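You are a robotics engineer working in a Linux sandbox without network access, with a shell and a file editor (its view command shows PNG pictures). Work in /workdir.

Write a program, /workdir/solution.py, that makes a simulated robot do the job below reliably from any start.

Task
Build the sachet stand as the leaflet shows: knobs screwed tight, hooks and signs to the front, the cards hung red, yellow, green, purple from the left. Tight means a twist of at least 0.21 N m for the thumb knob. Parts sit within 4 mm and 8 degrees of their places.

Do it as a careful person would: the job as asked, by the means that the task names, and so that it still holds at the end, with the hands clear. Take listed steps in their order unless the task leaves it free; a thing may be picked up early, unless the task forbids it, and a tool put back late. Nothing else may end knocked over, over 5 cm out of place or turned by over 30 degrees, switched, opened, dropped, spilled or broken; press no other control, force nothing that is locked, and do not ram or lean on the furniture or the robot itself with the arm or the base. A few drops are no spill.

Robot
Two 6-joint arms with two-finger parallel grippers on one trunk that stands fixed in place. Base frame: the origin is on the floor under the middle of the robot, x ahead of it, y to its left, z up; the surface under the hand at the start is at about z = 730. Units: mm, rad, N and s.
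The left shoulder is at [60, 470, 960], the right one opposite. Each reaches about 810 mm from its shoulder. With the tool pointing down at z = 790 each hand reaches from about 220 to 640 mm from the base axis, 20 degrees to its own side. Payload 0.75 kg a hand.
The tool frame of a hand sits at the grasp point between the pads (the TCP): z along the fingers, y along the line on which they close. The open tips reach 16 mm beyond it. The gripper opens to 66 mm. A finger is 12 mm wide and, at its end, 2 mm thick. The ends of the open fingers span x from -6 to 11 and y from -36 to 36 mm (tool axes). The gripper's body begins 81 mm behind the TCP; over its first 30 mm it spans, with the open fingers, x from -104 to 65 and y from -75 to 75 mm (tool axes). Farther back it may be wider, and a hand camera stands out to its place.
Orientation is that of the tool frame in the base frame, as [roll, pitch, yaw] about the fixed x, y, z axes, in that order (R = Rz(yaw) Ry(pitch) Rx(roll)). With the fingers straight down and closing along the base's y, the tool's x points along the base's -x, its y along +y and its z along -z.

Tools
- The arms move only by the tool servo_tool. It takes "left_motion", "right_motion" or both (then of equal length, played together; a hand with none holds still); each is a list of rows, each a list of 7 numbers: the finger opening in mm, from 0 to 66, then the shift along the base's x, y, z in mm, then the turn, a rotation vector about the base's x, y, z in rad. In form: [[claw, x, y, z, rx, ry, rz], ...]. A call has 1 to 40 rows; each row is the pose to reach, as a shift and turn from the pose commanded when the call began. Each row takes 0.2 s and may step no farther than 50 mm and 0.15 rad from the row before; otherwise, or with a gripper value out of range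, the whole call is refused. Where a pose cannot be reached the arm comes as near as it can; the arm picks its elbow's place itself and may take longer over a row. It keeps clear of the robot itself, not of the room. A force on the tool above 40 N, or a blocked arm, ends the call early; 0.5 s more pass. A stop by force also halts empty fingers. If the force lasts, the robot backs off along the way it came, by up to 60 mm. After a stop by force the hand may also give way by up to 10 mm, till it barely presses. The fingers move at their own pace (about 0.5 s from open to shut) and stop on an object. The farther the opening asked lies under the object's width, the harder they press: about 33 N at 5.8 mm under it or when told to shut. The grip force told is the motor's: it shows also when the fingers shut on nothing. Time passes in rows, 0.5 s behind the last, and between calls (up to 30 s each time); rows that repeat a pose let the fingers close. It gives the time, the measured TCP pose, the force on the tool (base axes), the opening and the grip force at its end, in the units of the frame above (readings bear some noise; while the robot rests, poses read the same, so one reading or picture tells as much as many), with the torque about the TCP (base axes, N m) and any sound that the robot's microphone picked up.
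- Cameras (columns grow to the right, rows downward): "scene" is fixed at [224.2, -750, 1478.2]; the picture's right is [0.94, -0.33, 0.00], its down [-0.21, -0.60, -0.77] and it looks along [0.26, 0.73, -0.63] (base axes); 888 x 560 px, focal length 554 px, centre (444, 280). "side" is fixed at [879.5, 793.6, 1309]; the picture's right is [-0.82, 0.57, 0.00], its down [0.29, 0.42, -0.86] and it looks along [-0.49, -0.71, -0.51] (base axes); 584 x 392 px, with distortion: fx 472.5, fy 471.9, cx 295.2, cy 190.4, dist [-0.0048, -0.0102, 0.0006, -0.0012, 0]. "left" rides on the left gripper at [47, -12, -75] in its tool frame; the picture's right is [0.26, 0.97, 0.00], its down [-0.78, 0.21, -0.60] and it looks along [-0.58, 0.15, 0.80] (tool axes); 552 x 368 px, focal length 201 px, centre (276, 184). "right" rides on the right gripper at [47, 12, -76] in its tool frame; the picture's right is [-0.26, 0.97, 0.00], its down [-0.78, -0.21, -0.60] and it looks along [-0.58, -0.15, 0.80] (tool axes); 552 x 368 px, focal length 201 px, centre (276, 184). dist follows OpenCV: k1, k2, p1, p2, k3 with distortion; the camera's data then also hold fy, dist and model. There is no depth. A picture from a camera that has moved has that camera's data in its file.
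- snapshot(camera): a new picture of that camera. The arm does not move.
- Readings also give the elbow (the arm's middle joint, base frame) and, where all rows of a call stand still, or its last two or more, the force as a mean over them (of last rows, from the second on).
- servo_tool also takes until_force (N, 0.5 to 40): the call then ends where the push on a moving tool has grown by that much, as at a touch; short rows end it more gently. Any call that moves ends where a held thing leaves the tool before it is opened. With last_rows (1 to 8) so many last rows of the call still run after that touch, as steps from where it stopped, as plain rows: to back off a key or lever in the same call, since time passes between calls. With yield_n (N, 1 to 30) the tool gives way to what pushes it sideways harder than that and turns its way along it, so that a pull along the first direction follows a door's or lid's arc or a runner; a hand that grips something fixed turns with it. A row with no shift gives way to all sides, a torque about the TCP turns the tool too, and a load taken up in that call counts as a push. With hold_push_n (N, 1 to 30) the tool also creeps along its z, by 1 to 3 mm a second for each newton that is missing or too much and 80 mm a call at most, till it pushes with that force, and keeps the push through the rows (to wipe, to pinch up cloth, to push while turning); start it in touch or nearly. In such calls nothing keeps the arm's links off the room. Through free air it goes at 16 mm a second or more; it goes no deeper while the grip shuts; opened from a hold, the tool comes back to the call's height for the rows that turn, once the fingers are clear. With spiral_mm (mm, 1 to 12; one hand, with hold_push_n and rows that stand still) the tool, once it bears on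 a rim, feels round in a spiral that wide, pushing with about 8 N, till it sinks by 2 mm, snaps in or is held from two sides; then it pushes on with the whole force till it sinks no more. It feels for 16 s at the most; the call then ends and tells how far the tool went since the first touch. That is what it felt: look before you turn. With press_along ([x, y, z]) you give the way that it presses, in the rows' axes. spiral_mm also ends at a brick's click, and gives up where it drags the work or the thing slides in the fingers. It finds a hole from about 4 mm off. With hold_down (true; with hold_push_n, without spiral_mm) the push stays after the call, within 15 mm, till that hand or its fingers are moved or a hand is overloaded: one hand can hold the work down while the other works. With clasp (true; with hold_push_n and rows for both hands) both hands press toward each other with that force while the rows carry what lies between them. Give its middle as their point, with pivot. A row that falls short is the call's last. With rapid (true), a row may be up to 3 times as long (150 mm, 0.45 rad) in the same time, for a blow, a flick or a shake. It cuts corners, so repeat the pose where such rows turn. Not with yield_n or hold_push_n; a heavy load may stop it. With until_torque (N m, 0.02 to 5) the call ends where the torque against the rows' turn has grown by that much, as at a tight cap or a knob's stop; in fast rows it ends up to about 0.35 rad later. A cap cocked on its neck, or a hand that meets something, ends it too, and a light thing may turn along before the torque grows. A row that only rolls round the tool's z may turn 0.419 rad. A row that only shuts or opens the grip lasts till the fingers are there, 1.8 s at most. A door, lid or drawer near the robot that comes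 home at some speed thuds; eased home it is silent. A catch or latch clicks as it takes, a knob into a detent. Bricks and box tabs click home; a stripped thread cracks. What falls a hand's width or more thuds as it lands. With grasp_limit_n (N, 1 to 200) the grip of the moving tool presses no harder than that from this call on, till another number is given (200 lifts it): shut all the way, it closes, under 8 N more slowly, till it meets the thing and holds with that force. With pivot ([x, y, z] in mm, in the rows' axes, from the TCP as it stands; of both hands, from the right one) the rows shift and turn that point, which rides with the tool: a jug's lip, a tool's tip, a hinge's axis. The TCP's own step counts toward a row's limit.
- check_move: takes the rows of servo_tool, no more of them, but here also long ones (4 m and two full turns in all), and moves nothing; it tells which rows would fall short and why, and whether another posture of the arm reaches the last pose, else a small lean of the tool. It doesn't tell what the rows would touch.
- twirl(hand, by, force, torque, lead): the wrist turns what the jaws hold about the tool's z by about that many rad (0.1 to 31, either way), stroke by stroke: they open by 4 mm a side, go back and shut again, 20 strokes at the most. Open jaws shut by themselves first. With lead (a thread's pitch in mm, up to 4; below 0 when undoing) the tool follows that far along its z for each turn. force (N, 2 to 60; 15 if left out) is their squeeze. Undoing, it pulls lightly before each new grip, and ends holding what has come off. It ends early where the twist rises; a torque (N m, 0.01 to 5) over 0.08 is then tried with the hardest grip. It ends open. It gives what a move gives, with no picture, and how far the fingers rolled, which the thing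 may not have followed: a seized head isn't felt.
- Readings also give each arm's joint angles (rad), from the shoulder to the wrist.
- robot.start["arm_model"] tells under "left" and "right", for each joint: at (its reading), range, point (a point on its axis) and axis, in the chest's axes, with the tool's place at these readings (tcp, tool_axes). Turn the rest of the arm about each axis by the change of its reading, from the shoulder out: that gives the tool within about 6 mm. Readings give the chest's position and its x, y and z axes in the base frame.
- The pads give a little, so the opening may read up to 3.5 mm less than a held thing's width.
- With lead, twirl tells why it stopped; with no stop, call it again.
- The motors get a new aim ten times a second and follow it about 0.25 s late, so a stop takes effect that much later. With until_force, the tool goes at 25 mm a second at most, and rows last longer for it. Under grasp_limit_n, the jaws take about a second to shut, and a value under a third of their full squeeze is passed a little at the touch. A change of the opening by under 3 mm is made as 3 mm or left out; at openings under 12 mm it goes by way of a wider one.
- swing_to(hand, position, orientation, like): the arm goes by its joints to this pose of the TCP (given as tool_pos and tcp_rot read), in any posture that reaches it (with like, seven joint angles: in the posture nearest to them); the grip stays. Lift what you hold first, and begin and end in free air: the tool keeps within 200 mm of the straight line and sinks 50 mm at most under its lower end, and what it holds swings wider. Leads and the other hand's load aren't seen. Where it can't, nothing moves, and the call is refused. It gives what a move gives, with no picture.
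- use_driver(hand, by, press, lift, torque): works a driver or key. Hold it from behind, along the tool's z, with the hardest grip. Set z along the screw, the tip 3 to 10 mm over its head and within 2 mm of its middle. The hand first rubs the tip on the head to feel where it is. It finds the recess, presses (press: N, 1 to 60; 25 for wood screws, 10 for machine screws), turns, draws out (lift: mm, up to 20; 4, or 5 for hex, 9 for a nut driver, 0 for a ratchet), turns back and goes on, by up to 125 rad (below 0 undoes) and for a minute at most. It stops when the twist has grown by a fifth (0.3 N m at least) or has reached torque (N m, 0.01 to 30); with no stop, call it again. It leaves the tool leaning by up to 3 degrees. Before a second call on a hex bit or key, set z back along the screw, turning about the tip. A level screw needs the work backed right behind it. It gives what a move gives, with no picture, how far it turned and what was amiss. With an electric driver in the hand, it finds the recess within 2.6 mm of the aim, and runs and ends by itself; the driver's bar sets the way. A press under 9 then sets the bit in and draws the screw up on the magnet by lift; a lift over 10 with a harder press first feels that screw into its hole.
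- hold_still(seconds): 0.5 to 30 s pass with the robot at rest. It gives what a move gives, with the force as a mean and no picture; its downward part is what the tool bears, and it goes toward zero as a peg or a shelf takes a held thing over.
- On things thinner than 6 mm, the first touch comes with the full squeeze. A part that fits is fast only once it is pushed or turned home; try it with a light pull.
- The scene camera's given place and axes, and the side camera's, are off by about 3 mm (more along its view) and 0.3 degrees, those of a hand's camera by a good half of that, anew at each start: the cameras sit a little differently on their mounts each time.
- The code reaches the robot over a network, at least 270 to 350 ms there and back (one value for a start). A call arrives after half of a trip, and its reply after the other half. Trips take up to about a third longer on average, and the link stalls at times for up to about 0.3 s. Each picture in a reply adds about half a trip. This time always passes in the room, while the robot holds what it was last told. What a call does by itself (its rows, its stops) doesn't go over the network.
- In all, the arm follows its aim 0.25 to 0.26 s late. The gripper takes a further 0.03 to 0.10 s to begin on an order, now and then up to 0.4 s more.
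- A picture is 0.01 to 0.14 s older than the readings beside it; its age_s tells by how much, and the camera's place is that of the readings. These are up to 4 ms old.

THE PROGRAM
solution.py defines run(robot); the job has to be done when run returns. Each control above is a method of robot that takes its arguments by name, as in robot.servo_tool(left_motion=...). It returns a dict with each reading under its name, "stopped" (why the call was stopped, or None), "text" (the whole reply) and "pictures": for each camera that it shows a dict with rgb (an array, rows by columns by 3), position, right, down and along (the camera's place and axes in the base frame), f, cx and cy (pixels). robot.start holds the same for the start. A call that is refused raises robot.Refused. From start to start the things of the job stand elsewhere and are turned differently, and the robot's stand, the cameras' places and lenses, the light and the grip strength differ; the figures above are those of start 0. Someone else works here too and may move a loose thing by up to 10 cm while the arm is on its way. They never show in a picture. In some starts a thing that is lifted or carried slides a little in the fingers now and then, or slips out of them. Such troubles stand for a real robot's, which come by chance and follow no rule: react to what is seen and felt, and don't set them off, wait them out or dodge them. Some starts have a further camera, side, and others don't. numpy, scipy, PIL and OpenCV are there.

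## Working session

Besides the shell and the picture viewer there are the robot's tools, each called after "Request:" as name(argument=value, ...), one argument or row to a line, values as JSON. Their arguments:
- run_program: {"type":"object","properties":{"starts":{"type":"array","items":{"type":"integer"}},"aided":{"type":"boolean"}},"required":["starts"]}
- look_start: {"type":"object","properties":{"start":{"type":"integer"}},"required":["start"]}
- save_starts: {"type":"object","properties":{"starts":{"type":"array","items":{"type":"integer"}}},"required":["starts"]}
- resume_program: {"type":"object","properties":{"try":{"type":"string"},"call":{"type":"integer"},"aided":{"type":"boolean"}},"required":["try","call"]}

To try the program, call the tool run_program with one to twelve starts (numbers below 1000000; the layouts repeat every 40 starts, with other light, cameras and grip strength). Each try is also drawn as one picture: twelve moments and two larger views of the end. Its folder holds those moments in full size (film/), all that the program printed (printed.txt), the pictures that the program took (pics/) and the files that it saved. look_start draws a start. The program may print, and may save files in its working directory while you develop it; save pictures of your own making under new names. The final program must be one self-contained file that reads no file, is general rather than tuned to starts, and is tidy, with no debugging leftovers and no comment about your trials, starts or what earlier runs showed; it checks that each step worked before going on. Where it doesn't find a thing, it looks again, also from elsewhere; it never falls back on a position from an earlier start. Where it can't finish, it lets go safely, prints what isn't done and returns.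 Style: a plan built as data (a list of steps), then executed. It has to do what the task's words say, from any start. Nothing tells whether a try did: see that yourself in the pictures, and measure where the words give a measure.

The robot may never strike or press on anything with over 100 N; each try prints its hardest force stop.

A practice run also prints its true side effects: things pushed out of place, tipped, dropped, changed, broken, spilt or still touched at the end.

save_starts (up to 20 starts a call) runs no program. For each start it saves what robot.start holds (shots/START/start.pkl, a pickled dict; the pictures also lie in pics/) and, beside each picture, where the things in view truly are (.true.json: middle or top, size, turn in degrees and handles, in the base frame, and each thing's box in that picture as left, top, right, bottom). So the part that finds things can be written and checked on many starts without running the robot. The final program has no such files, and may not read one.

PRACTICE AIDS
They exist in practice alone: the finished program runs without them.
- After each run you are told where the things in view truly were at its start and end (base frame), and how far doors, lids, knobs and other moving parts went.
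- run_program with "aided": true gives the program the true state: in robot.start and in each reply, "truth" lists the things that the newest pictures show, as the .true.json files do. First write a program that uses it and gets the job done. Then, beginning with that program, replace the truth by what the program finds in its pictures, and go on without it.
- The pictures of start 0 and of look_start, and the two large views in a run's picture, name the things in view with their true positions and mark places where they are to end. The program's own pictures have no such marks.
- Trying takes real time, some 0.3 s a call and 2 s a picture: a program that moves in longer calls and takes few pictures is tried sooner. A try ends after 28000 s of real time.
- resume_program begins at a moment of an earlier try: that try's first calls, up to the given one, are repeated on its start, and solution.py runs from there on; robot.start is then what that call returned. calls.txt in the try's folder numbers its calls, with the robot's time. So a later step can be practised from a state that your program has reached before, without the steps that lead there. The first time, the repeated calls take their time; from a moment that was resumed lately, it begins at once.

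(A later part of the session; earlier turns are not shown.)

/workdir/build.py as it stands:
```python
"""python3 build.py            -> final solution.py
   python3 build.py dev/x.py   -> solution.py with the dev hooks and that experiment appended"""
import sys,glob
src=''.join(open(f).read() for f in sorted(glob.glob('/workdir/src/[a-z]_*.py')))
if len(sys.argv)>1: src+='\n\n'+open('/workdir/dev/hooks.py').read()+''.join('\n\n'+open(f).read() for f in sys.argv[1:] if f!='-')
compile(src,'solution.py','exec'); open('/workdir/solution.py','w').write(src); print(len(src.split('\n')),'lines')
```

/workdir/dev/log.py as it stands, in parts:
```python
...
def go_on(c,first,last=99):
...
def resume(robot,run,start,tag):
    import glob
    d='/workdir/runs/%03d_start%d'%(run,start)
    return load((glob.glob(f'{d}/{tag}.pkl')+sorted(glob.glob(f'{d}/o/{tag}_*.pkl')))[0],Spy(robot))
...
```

```bash
cd /workdir; cat src/k_foot.py
```

```text
# ---------------------------------------------------------------- bringing the foot within reach

GYRATION, STRIDE, SOCKET_GRIP = 155.0, 25.0, 30.0
LEANS = np.array([[0, 0], [1, 0], [-1, 0], [0, 1], [0, -1]]) * np.sin(rad(30))
HOLDS = [(hand, np.array(socket, float), lean) for hand in HANDS for socket in SOCKETS for lean in LEANS]


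def turned(vectors, yaw):
    c, s = np.cos(yaw), np.sin(yaw)
    return np.stack([c * vectors[..., 0] - s * vectors[..., 1], s * vectors[..., 0] + c * vectors[..., 1]], -1)


def dragged(states, sockets, shifts):
    """Where the foot (x, y, yaw) gets to when one of its sockets is pulled over the table like a pin."""
    lever = turned(sockets, states[:, 2])
    swing = (lever[:, 0] * shifts[:, 1] - lever[:, 1] * shifts[:, 0]) / (GYRATION ** 2 + (lever ** 2).sum(1))
    return np.c_[states[:, :2] + lever + shifts - turned(lever, swing), wrap(states[:, 2] + swing)]


def half_depth(states):
    """How far the foot reaches from its middle along the base's x."""
    return 152 * np.abs(np.cos(states[..., 2])) + 62 * np.abs(np.sin(states[..., 2]))


def room_on_table(states, outlines):
    """The distance from the foot to the nearest of some rectangles, each given by its four corners."""
    own = states[:, None, :2] + turned(rectangle(0, 0, 304, 124)[None], states[:, None, 2])
    room = np.full(len(states), np.inf)
    for outline in outlines:
        sides = np.broadcast_to(unit(np.diff(outline[:3], axis=0)), (len(states), 2, 2))
        axes = np.concatenate([sides, unit(np.diff(own[:, :3], axis=1))], 1).transpose(0, 2, 1)
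        a, b = own @ axes, outline @ axes
        room = np.minimum(room, np.maximum(a.min(1) - b.max(1), b.min(1) - a.max(1)).max(1))
    return room


def drag_plan(start, held, toll, graspable, arrived):
    """The cheapest row of (hold, foot state) to a good place; changes of grip and tight spots cost extra."""
    sockets = np.array([HOLDS[h][1] for h in range(len(HOLDS))])
    strides = STRIDE * ring(0, 0, 1, 12)
    seen = np.zeros((len(HOLDS), 90, 90, 90), bool)
    waiting = {}

    def queue(cost, states, hold, parents):
        waiting.setdefault(cost, []).append(np.c_[states, hold, parents])

    for hold in range(len(HOLDS)):
        queue(0 if hold == held else 8, start[None], [hold], [-1])
    reached, regripped = np.zeros((0, 5)), np.zeros(seen.shape[1:], bool)
    while waiting:
        cost = min(waiting)
        nodes = np.vstack(waiting.pop(cost))
        cells = np.floor(nodes[:, :3] / [15, 15, rad(4)]).astype(int) % 90
        keys, index = np.unique(np.ravel_multi_index((nodes[:, 3].astype(int), *cells.T), seen.shape), return_index=True)
        index = index[~seen.ravel()[keys]]
        index = index[graspable(nodes[index, :3], nodes[index, 3].astype(int))]
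        tolls = toll(nodes[index, :3])
        index, tolls = index[tolls >= 0], tolls[tolls >= 0]
        nodes, cells, numbers = nodes[index], cells[index], len(reached) + np.arange(len(index))
        hold = nodes[:, 3].astype(int)
        seen[(hold, *cells.T)] = True
        reached = np.vstack([reached, nodes])
        misfit = arrived(nodes[:, :3])
        if len(nodes) and misfit.min() < 1:
            path, number = [], numbers[misfit.argmin()]
            while number >= 0:
                path.insert(0, (int(reached[number, 3]), reached[number, :3]))
                number = int(reached[number, 4])
            return path
        for extra in set(tolls):
            each = np.repeat(np.flatnonzero(tolls == extra), len(strides))
            moved = dragged(nodes[each, :3], sockets[hold[each]], np.resize(strides, (len(each), 2)))
            queue(cost + 1 + extra, moved, hold[each], numbers[each])
        fresh = np.flatnonzero(~regripped[tuple(cells.T)])
        regripped[tuple(cells.T)] = True
        for other in range(len(HOLDS) if len(fresh) else 0):
            queue(cost + 8 + bool(HOLDS[other][2].any()), nodes[fresh, :3], np.full(len(fresh), other), numbers[fresh])
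    return None


class FootWork(Hands):
    def foot_state(self):
        T = self.pose("foot")
        return np.array([T[0, 3], T[1, 3], yaw_of(T)])

    def outline(self, name):
        return corners(placed(self.pose(name), SHAPES[name].boxes[:1]))[0, [0, 4, 6, 2], :2]

    def outlines(self):
        """What the foot must not run into on the table."""
        return [self.outline(n) for n in self.things() if n != "foot" and self.estimate.frames[n].parent is None]

    def awkwardness(self, states):
        """How ill a place suits the stand: it should face the robot, near the table's edge, each stud in a hand's reach."""
        studs = states[:, None, :2] + turned(np.array(SOCKETS, float)[None], states[:, None, 2])
        reach = np.min([norm(studs - shoulder(hand)[:2], axis=2) for hand in HANDS], 0).max(1)
        yaw = wrap(states[:, 2] + np.pi / 2)
        overhang = self.edge + half_depth(states) - states[:, 0]
        cost = (states[:, 0] - self.edge) + 0.4 * np.abs(states[:, 1]) + 2 * np.abs(deg(yaw)) + 4 * np.maximum(reach - 540, 0)
        hooks = np.array([self.pose(n)[:2, 3] for n in self.things() if "hook" in n])
        cost += np.maximum(95 - (np.abs(studs[:, :, None] - hooks) * [0.7, 1]).max(3).min((1, 2)), 0)
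        return cost + 4 * np.maximum(np.maximum(overhang, TRUNK_FRONT + 102 - states[:, 0]), 0) + 4 * np.maximum(6 - room_on_table(states, self.outlines()), 0)

    def least_awkwardness(self):
        x, y, yaw = np.meshgrid(self.edge + np.arange(64, 130, 6), np.arange(-300, 200, 5), rad(np.arange(-114, -65, 3)))
        return self.awkwardness(np.c_[x.ravel(), y.ravel(), yaw.ravel()]).min()

    def socket_grips(self, hold):
        _, socket, lean = HOLDS[hold]
        approach = np.r_[lean, -np.sqrt(1 - lean @ lean)]
        return [grip_at(np.r_[socket, SOCKET_GRIP], closing, approach) for closing in (X, -X, Y, -Y) if closing @ approach == 0]

    def plan_drag(self, enough, barred, held, nudge, overhang):
        """The foot may nudge a tray a little, and hang over the table's edge a little: any farther and it catches there."""
        start, outlines = self.foot_state(), self.outlines()
        least = min(-nudge, room_on_table(start[None], outlines)[0] - 0.5)
        front = min(start[0] - half_depth(start) - 1, self.edge - overhang)
        back = max(start[0] + half_depth(start) + 1, self.fixed[1, 0, 0] - self.fixed[1, 4, 0] - 10)
        tall = np.array([self.pose(n)[:2, 3] for n in self.things() if "card" in n or "post" in n])
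        shoulders, sockets, leans = (np.array(v) for v in zip(*[(shoulder(h), s, lean) for h, s, lean in HOLDS]))

        def toll(states):
            depth, room = half_depth(states), room_on_table(states, outlines)
            tolls = np.array([14, 5, 1, 0])[np.digitize(room, [-3, 3, 10])] + np.digitize(self.edge + depth - states[:, 0], [10, 20, 30])
            return np.where((states[:, 0] - depth > front) & (states[:, 0] + depth < back) & (room > least), tolls, -1)

        def graspable(states, hold):
            point, lean = states[:, :2] + turned(sockets[hold], states[:, 2]), turned(leans[hold], states[:, 2])
            clear = norm((point - 95 * lean)[:, None] - tall, axis=2).min(1, initial=999) > 95
            clear &= point[:, 0] > TRUNK_FRONT + 62 + 55 * norm(lean, axis=1) + 200 * np.maximum(lean[:, 0], 0)
            for bad, state in barred:
                clear &= (hold != bad) | (norm(states[:, :2] - state[:2], axis=1) + 150 * np.abs(wrap(states[:, 2] - state[2])) > 22)
            return clear & (norm(point - 205 * lean - shoulders[hold, :2], axis=1) < 580)

        return drag_plan(start, held, toll, graspable, lambda states: self.awkwardness(states) / enough)

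    def stroke(self, hand, grip, states):
        """Readings that carry a gripped socket through as many of these foot states as the arm can."""
        arm, obstacles, path = self.arms[hand], self.obstacles(hand, ["foot", OTHER[hand]]), []
        for x, y, yaw in states:
            q = arm.solve(flat(x, y, TABLE, yaw) @ grip)
            if joint_room(q) < 0.03 or path and np.abs(q - path[-1]).max() > 0.7 or self.clearance(hand, [q], obstacles, 46)[0] < 9:
                break
            path.append(q)
        return path

    def leave_socket(self, hand):
        self.rest(hand)
        self.fingers(hand, 52)
        self.back_off(hand)
        self.estimate.loosen("foot", spread(1, 0, 0, 0.5))
        self.look(hand, self.near("foot", 450))

    def bring_foot(self):
        """Drags the heavy foot by its sockets to the station, a short way at a time."""
        enough, hold, grip, barred, plan = self.least_awkwardness() + 22, None, None, [], None
        for attempt in range(60):
            now = self.foot_state()
            if not plan or len(plan) == 1 or norm(now[:2] - plan[0][1][:2]) + 150 * abs(wrap(now[2] - plan[0][1][2])) > 14:
                plan = (self.plan_drag(enough + attempt, barred, hold, 8, 30)
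                        or self.plan_drag(enough + attempt + 40, barred, hold, 18, 45))
            if plan is None:
                raise Trouble("there is no way to bring the foot within reach")
            while len(plan) > 1 and plan[0][0] != plan[1][0]:
                plan.pop(0)
            states = [now] + [state for _, state in takewhile(lambda node: node[0] == plan[0][0], plan[1:])]
            if hold is not None and (len(plan) == 1 or plan[0][0] != hold or not self.holds_on(HOLDS[hold][0], grip, states)):
                self.leave_socket(HOLDS[hold][0])
                hold = None
            if len(plan) == 1:
                return
            hand, socket, _ = HOLDS[plan[0][0]]
            if hold is None:
                grip = max(self.socket_grips(plan[0][0]), key=lambda g: self.stroke_merit(hand, g, states))
                feasible = len(self.stroke(hand, grip, states))
                if feasible < min(3, len(states)):
                    barred, plan = barred + [(plan[0][0], states[feasible])], None
                    continue
                self.park(OTHER[hand])
                self.reach_for(hand, "foot", grip, 52)
                if not 27 < self.fingers(hand, 0) < 36:
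                    raise Lost("foot", "is not between the fingers")
                hold = plan[0][0]
            count = min(6, len(self.stroke(hand, grip, states)))
            plan = plan[max(count - 1, 0):]
            if count < 2 or self.pull(hand, socket, grip, states[:count]) < 8:
                barred, plan = barred + [(hold, states[1])], None
        raise Trouble("the foot did not get within reach")

    def holds_on(self, hand, grip, states):
        """Tells whether the fingers are still low enough on the socket, and the arm can go on."""
        height = apply(self.arms[hand].true_pose(), PAD)[2] - TABLE
        return height < SOCKET_GRIP + 13 and len(self.stroke(hand, grip, states)) > 1

    def stroke_merit(self, hand, grip, states):
        path = self.stroke(hand, grip, states)
        return len(path) - 0.1 * max((abs(q[5]) for q in path), default=0)

    def pull(self, hand, socket, grip, states):
        """The foot holds the arm back, so the arm aims a little beyond; a stop by force only ends the stroke early."""
        arm, start = self.arms[hand], apply(self.arms[hand].true_pose(), PAD)
        poses = [flat(x, y, TABLE, yaw) @ grip for x, y, yaw in states]
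        poses.append(shifted(poses[-1], 9 * unit(poses[-1][:3, 3] - poses[-2][:3, 3])))
        self.urge(hand, [arm.solve(between(a, b, share)) for a, b in zip(poses, poses[1:]) for share in (0.5, 1)])
        pad = apply(arm.true_pose(), PAD)
        yaw = states[np.argmin([norm(apply(T, PAD) - pad) for T in poses[:-1]])][2]
        self.estimate.put("foot", None, flat(*(pad[:2] - turned(socket, yaw)), TABLE, yaw), spread(0.5, 0.05, 0.1))
        self.estimate.loosen("foot", spread(5, 0, 0, 6), pose((*socket, 0)))
        brushed = [tray for tray in TRAYS if room_on_table(np.array(states), [self.outline(tray)]).min() < 12]
        for tray in brushed:
            self.estimate.loosen(tray, spread(5, 0, 0, 2))
        if not 27 < arm.gap < 36:
            raise Lost("foot", "slipped out of the fingers")
        self.look(hand, ["foot", *brushed])
        picture = self.snap("scene")
        self.look("scene", ["foot", *brushed], picture)
        self.roll_call(picture)
        return norm(pad - start)
```

```bash
cd /workdir; cat > dev/x50.py <<'E'
def run(robot): go_on(resume(robot,42,36,'s03'),4)
E
python3 build.py dev/log.py dev/x50.py; sed -n 57,63p runs/042_start36/calls.txt; nproc
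```

```text
2906 lines
57 142.9 s servo_tool
58 144.7 s servo_tool
59 147.6 s servo_tool
60 148.2 s snapshot
61 151.2 s snapshot
62 158.4 s servo_tool
63 159.1 s snapshot
2
```

Request:
resume_program(
  try="042_start36",
  call=60,
  aided=true,
)

```text
start 36: the program ran to its end; ended at 1601 s after 668 calls; force stops 0; side effects: none; picture: runs/043_start36/film.png
truly, at the start (base frame, mm): sachet stand foot middle [419.0, -18.0, 755.0], turned -54.0 degrees; sachet price plate middle [356.0, -358.0, 764.0], turned -94.0 degrees; cross bar middle [436.0, 404.0, 753.0], turned 0.0 degrees; square post middle [546.0, 350.0, 851.0], turned -90.0 degrees; square post middle [546.0, 280.0, 851.0], turned -90.0 degrees; display hook middle [360.0, 346.0, 754.0], turned -90.0 degrees; display hook middle [360.0, 298.0, 754.0], turned -90.0 degrees; display hook middle [360.0, 250.0, 754.0], turned -90.0 degrees; display hook middle [360.0, 202.0, 754.0], turned -90.0 degrees; spice header middle [445.0, -364.0, 769.0], turned -94.0 degrees; chilli sachet card middle [572.0, -339.0, 813.0], turned -94.0 degrees; turmeric sachet card middle [564.0, -467.0, 813.0], turned -94.0 degrees; mint sachet card middle [576.0, -276.0, 813.0], turned -94.0 degrees; masala sachet card middle [568.0, -403.0, 813.0], turned -94.0 degrees; thumb knob middle [551.0, 215.0, 746.0], turned -90.0 degrees; thumb knob middle [471.0, 229.0, 746.0], turned -63.0 degrees
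truly, at the end (base frame, mm): sachet stand foot middle [320.0, -29.0, 755.0], turned -91.0 degrees; sachet price plate middle [273.0, -28.0, 764.0], turned -91.0 degrees; cross bar middle [349.0, -30.0, 945.0], turned -91.0 degrees; square post middle [347.0, -164.0, 851.0], turned -92.0 degrees; square post middle [352.0, 104.0, 851.0], turned -92.0 degrees; display hook middle [310.0, -60.0, 953.0], turned -91.0 degrees; display hook middle [311.0, 2.0, 953.0], turned -91.0 degrees; display hook middle [313.0, 64.0, 953.0], turned -91.0 degrees; display hook middle [308.0, -122.0, 953.0], turned -91.0 degrees; spice header middle [359.0, -30.0, 972.0], turned -91.0 degrees; chilli sachet card middle [307.0, 64.0, 897.0], turned -92.0 degrees; turmeric sachet card middle [306.0, 2.0, 897.0], turned -92.0 degrees; mint sachet card middle [306.0, -59.0, 897.0], turned -92.0 degrees; masala sachet card middle [304.0, -122.0, 897.0], turned -91.0 degrees; thumb knob middle [352.0, 105.0, 960.0], turned 146.0 degrees; thumb knob middle [347.0, -164.0, 960.0], turned -175.0 degrees
done; cpu 97
```

```bash
cd /workdir; grep -a "!!\|SHIFTED\|<\|==\|inspect\|seated" runs/043_start36/log.txt | cut -c1-200
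```

```text
[60 0] == 4 put the price plate into its holder
[84 191] seated plate 0.4 0.3 -0.0 est [273. -32. 764.] y-92 t1 truth d[-0.1  3.7  0. ] y-91 t0
[84 191] == 5 stand the right post in its socket
[124 275] seated post 1 0.1 -0.1 0.1 est [ 346. -168.  851.] y-92 t0 truth d[ 0.8  3.9 -0.2] y-91 t0
[124 275] == 6 stand the left post in its socket
[161 353] seated post 2 0.1 0.1 -0.0 est [353. 102. 851.] y-91 t0 truth d[0.  2.5 0.1] y-91 t0
[161 353] == 7 lay the cross bar on the posts
[184 421] SHIFTED bar
[190 432] seated bar -2.0 -1.6 -0.1 est [348. -33. 945.] y-91 t0 truth d[1.1 3.7 0.4] y-91 t0
[190 432] == 8 set the right knob on its stud
[207 463] seated knob 1 0.3 0.1 0.0 est [349.  76. 960.] y-1 t0 truth d[0.1 3.3 0.2] y-69 t0
[241 537] seated knob 1 -0.4 0.4 1.6 est [ 345. -167.  968.] y-92 t1 truth d[ 1.7  2.8 -1.1] y-159 t0
[241 537] == 9 screw the right knob tight
[302 654] == 10 set the left knob on its stud
[348 742] seated knob 2 0.2 0.4 1.1 est [352. 101. 968.] y-92 t0 truth d[-0.4  3.3 -0.6] y157 t0
[348 742] == 11 screw the left knob tight
[409 861] == 12 put a hook into hole 4
[437 927] seated hook 4 -0.1 0.5 0.4 est [311.   0. 952.] y-93 t5 truth d[1.1 1.9 2. ] y-91 t4
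[464 986] seated hook 4 -0.2 0.5 0.8 est [ 308. -125.  954.] y-91 t2 truth d[2.2 2.6 0.9] y-91 t1
[464 986] == 13 put a hook into hole 3
[502 1069] seated hook 1 0.2 0.7 1.0 est [309. -64. 953.] y-91 t4 truth d[1.3 4.  0.8] y-91 t4
[502 1069] == 14 put a hook into hole 2
[537 1142] seated hook 2 -0.3 0.5 0.9 est [311.  -2. 954.] y-91 t3 truth d[1.2 3.6 0.1] y-91 t2
[537 1142] == 15 put a hook into hole 1
[567 1203] seated hook 3 0.2 0.7 0.5 est [313.  61. 955.] y-92 t1 truth d[0.7 2.9 0.4] y-91 t0
[567 1203] == 16 hang the red card
[585 1254] SHIFTED red card
[597 1271] seated red card -0.1 -4.3 -0.2 est [301.  57. 898.] y-93 t5 truth d[ 5.8  7.6 -0.6] y-91 t1
[597 1271] == 17 hang the yellow card
[627 1354] seated yellow card -3.8 0.6 -1.4 est [309.  12. 897.] y-91 t9 truth d[-2.7 -9.9  0.3] y-92 t1
[627 1354] == 18 hang the green card
[659 1431] seated green card -0.3 -1.0 0.2 est [299. -65. 897.] y-91 t4 truth d[6.7 5.7 0.8] y-92 t1
[659 1431] == 19 hang the purple card
[688 1504] seated purple card -1.0 -0.2 -0.5 est [ 302. -127.  898.] y-91 t1 truth d[ 1.7  4.8 -1. ] y-91 t1
[688 1504] == 20 put the header into the bar's slot
[718 1571] seated header -0.1 -0.0 -0.0 est [359. -33. 972.] y-92 t1 truth d[ 0.3  3.3 -0.3] y-91 t0
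[718 1571] == 21 look the stand over
[726 1594]   inspect plate 3.8  d[0.2 3.9 0.8] y-91 t0
[726 1594]   inspect hook 4 0.2  d[0.6 2.8 0. ] y-91 t5
[726 1594]   inspect hook 1 2.0  d[1.4 2.7 1.1] y-91 t5
[726 1594]   inspect hook 2 0.9  d[0.5 2.4 0.5] y-91 t5
[726 1594]   inspect hook 3 0.2  d[1.2 2.6 0.9] y-91 t6
[726 1594]   inspect red card -0.9  d[ 5.   3.8 -0.1] y-92 t1
[726 1594]   inspect yellow card -0.3  d[-1.  -6.6  0.6] y-92 t1
[726 1594]   inspect green card 0.8  d[6.4 2.6 0.5] y-92 t1
[726 1594]   inspect purple card 4.1  d[2.6 2.7 0.3] y-91 t0
[726 1594]   inspect header 5.7  d[ 0.9  2.7 -0.3] y-91 t0
[726 1594] == 22 take the hands clear
```

View /workdir/runs/043_start36/film.png

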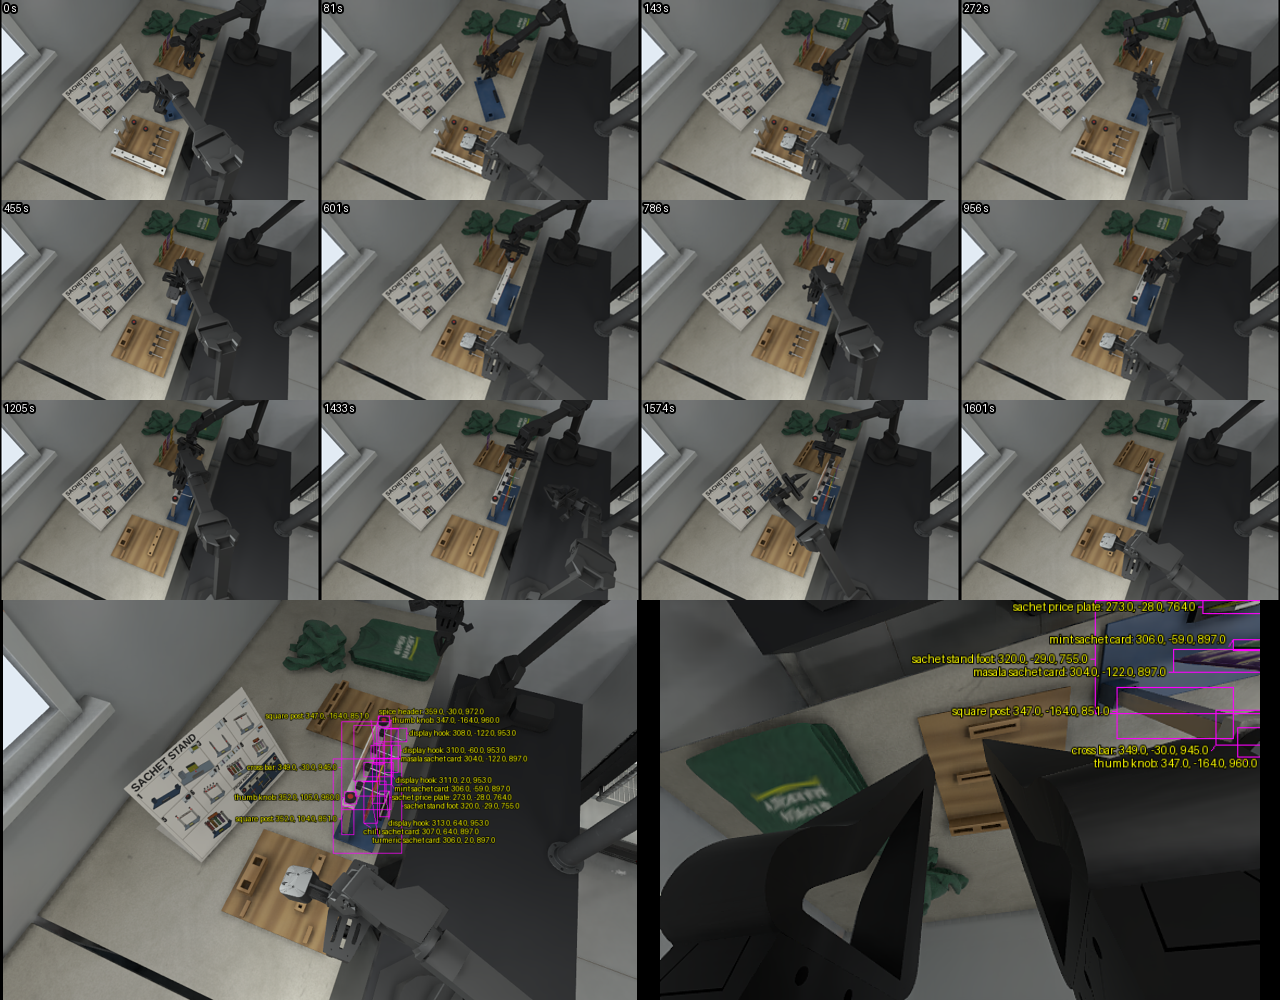

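```bash
cd /workdir; for r in 041 042; do for d in runs/${r}_start*; do echo $d $(stat -c %w $d/log.txt | cut -c12-19) $(stat -c %y $d/log.txt | cut -c12-19) $(wc -l < $d/calls.txt) $(ls $d/pics | wc -l); done; done 2>/dev/null; df -h /workdir | tail -1
```

```text
runs/041_start1 21:00:53 21:28:16 835 624
runs/041_start10 21:00:54 21:31:51 863 660
runs/041_start13 21:00:40 21:04:40 130 128
runs/041_start17 21:00:40 21:33:18 952 722
runs/041_start20 21:00:54 21:28:20 812 602
runs/041_start22 21:01:07 21:04:52 122 124
runs/041_start25 21:00:40 21:27:40 801 594
runs/041_start3 21:01:07 21:06:53 137 134
runs/041_start36 21:00:54 21:08:01 203 178
runs/041_start7 21:00:39 21:16:59 445 404
runs/042_start10 21:48:59 22:09:09 96 88
runs/042_start13 21:49:23 22:14:59 210 162
runs/042_start2 21:48:59 22:16:51 315 254
runs/042_start22 21:49:25 22:15:27 229 194
runs/042_start29 21:49:22 21:50:57 34
runs/042_start3 21:49:11 21:51:00 38
runs/042_start32 21:48:58 22:12:13 162 130
runs/042_start35 21:49:11 22:19:16 347 286
runs/042_start36 21:49:09 22:08:43 88 80
runs/042_start6 21:49:11 22:27:11 489 442
runs/042_start7 21:49:25 22:19:00 327 252
runs/042_start9 21:48:59 22:12:51 164 150
/dev/vda        252G  6.4G   75G   8% /
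```

```bash
cd /workdir; python3 build.py dev/log.py; free -m; ps aux --sort=-%cpu | head -5
```

```text
2903 lines
               total        used        free      shared  buff/cache   available
Mem:            3984         379        3353          13         490        3604
Swap:              0           0           0
USER       PID %CPU %MEM    VSZ   RSS TTY      STAT START   TIME COMMAND
root        51  0.6  0.0      0     0 ?        S    14:48   3:06 [kswapd0]
root         1  0.4  0.3  66392 14584 ?        S<Ll 14:48   2:16 /process_api --firecracker-init --addr 0.0.0.0:2024 --max-ws-buffer-size 32768 --block-local-connections --log-vsock-port 5002 --control-vsock-port 5001 --listen-vsock-port 2024 --tcp-readiness-only --auth-required
root      8736  0.3  0.0      0     0 ?        I    22:07   0:12 [kdamond.0]
```

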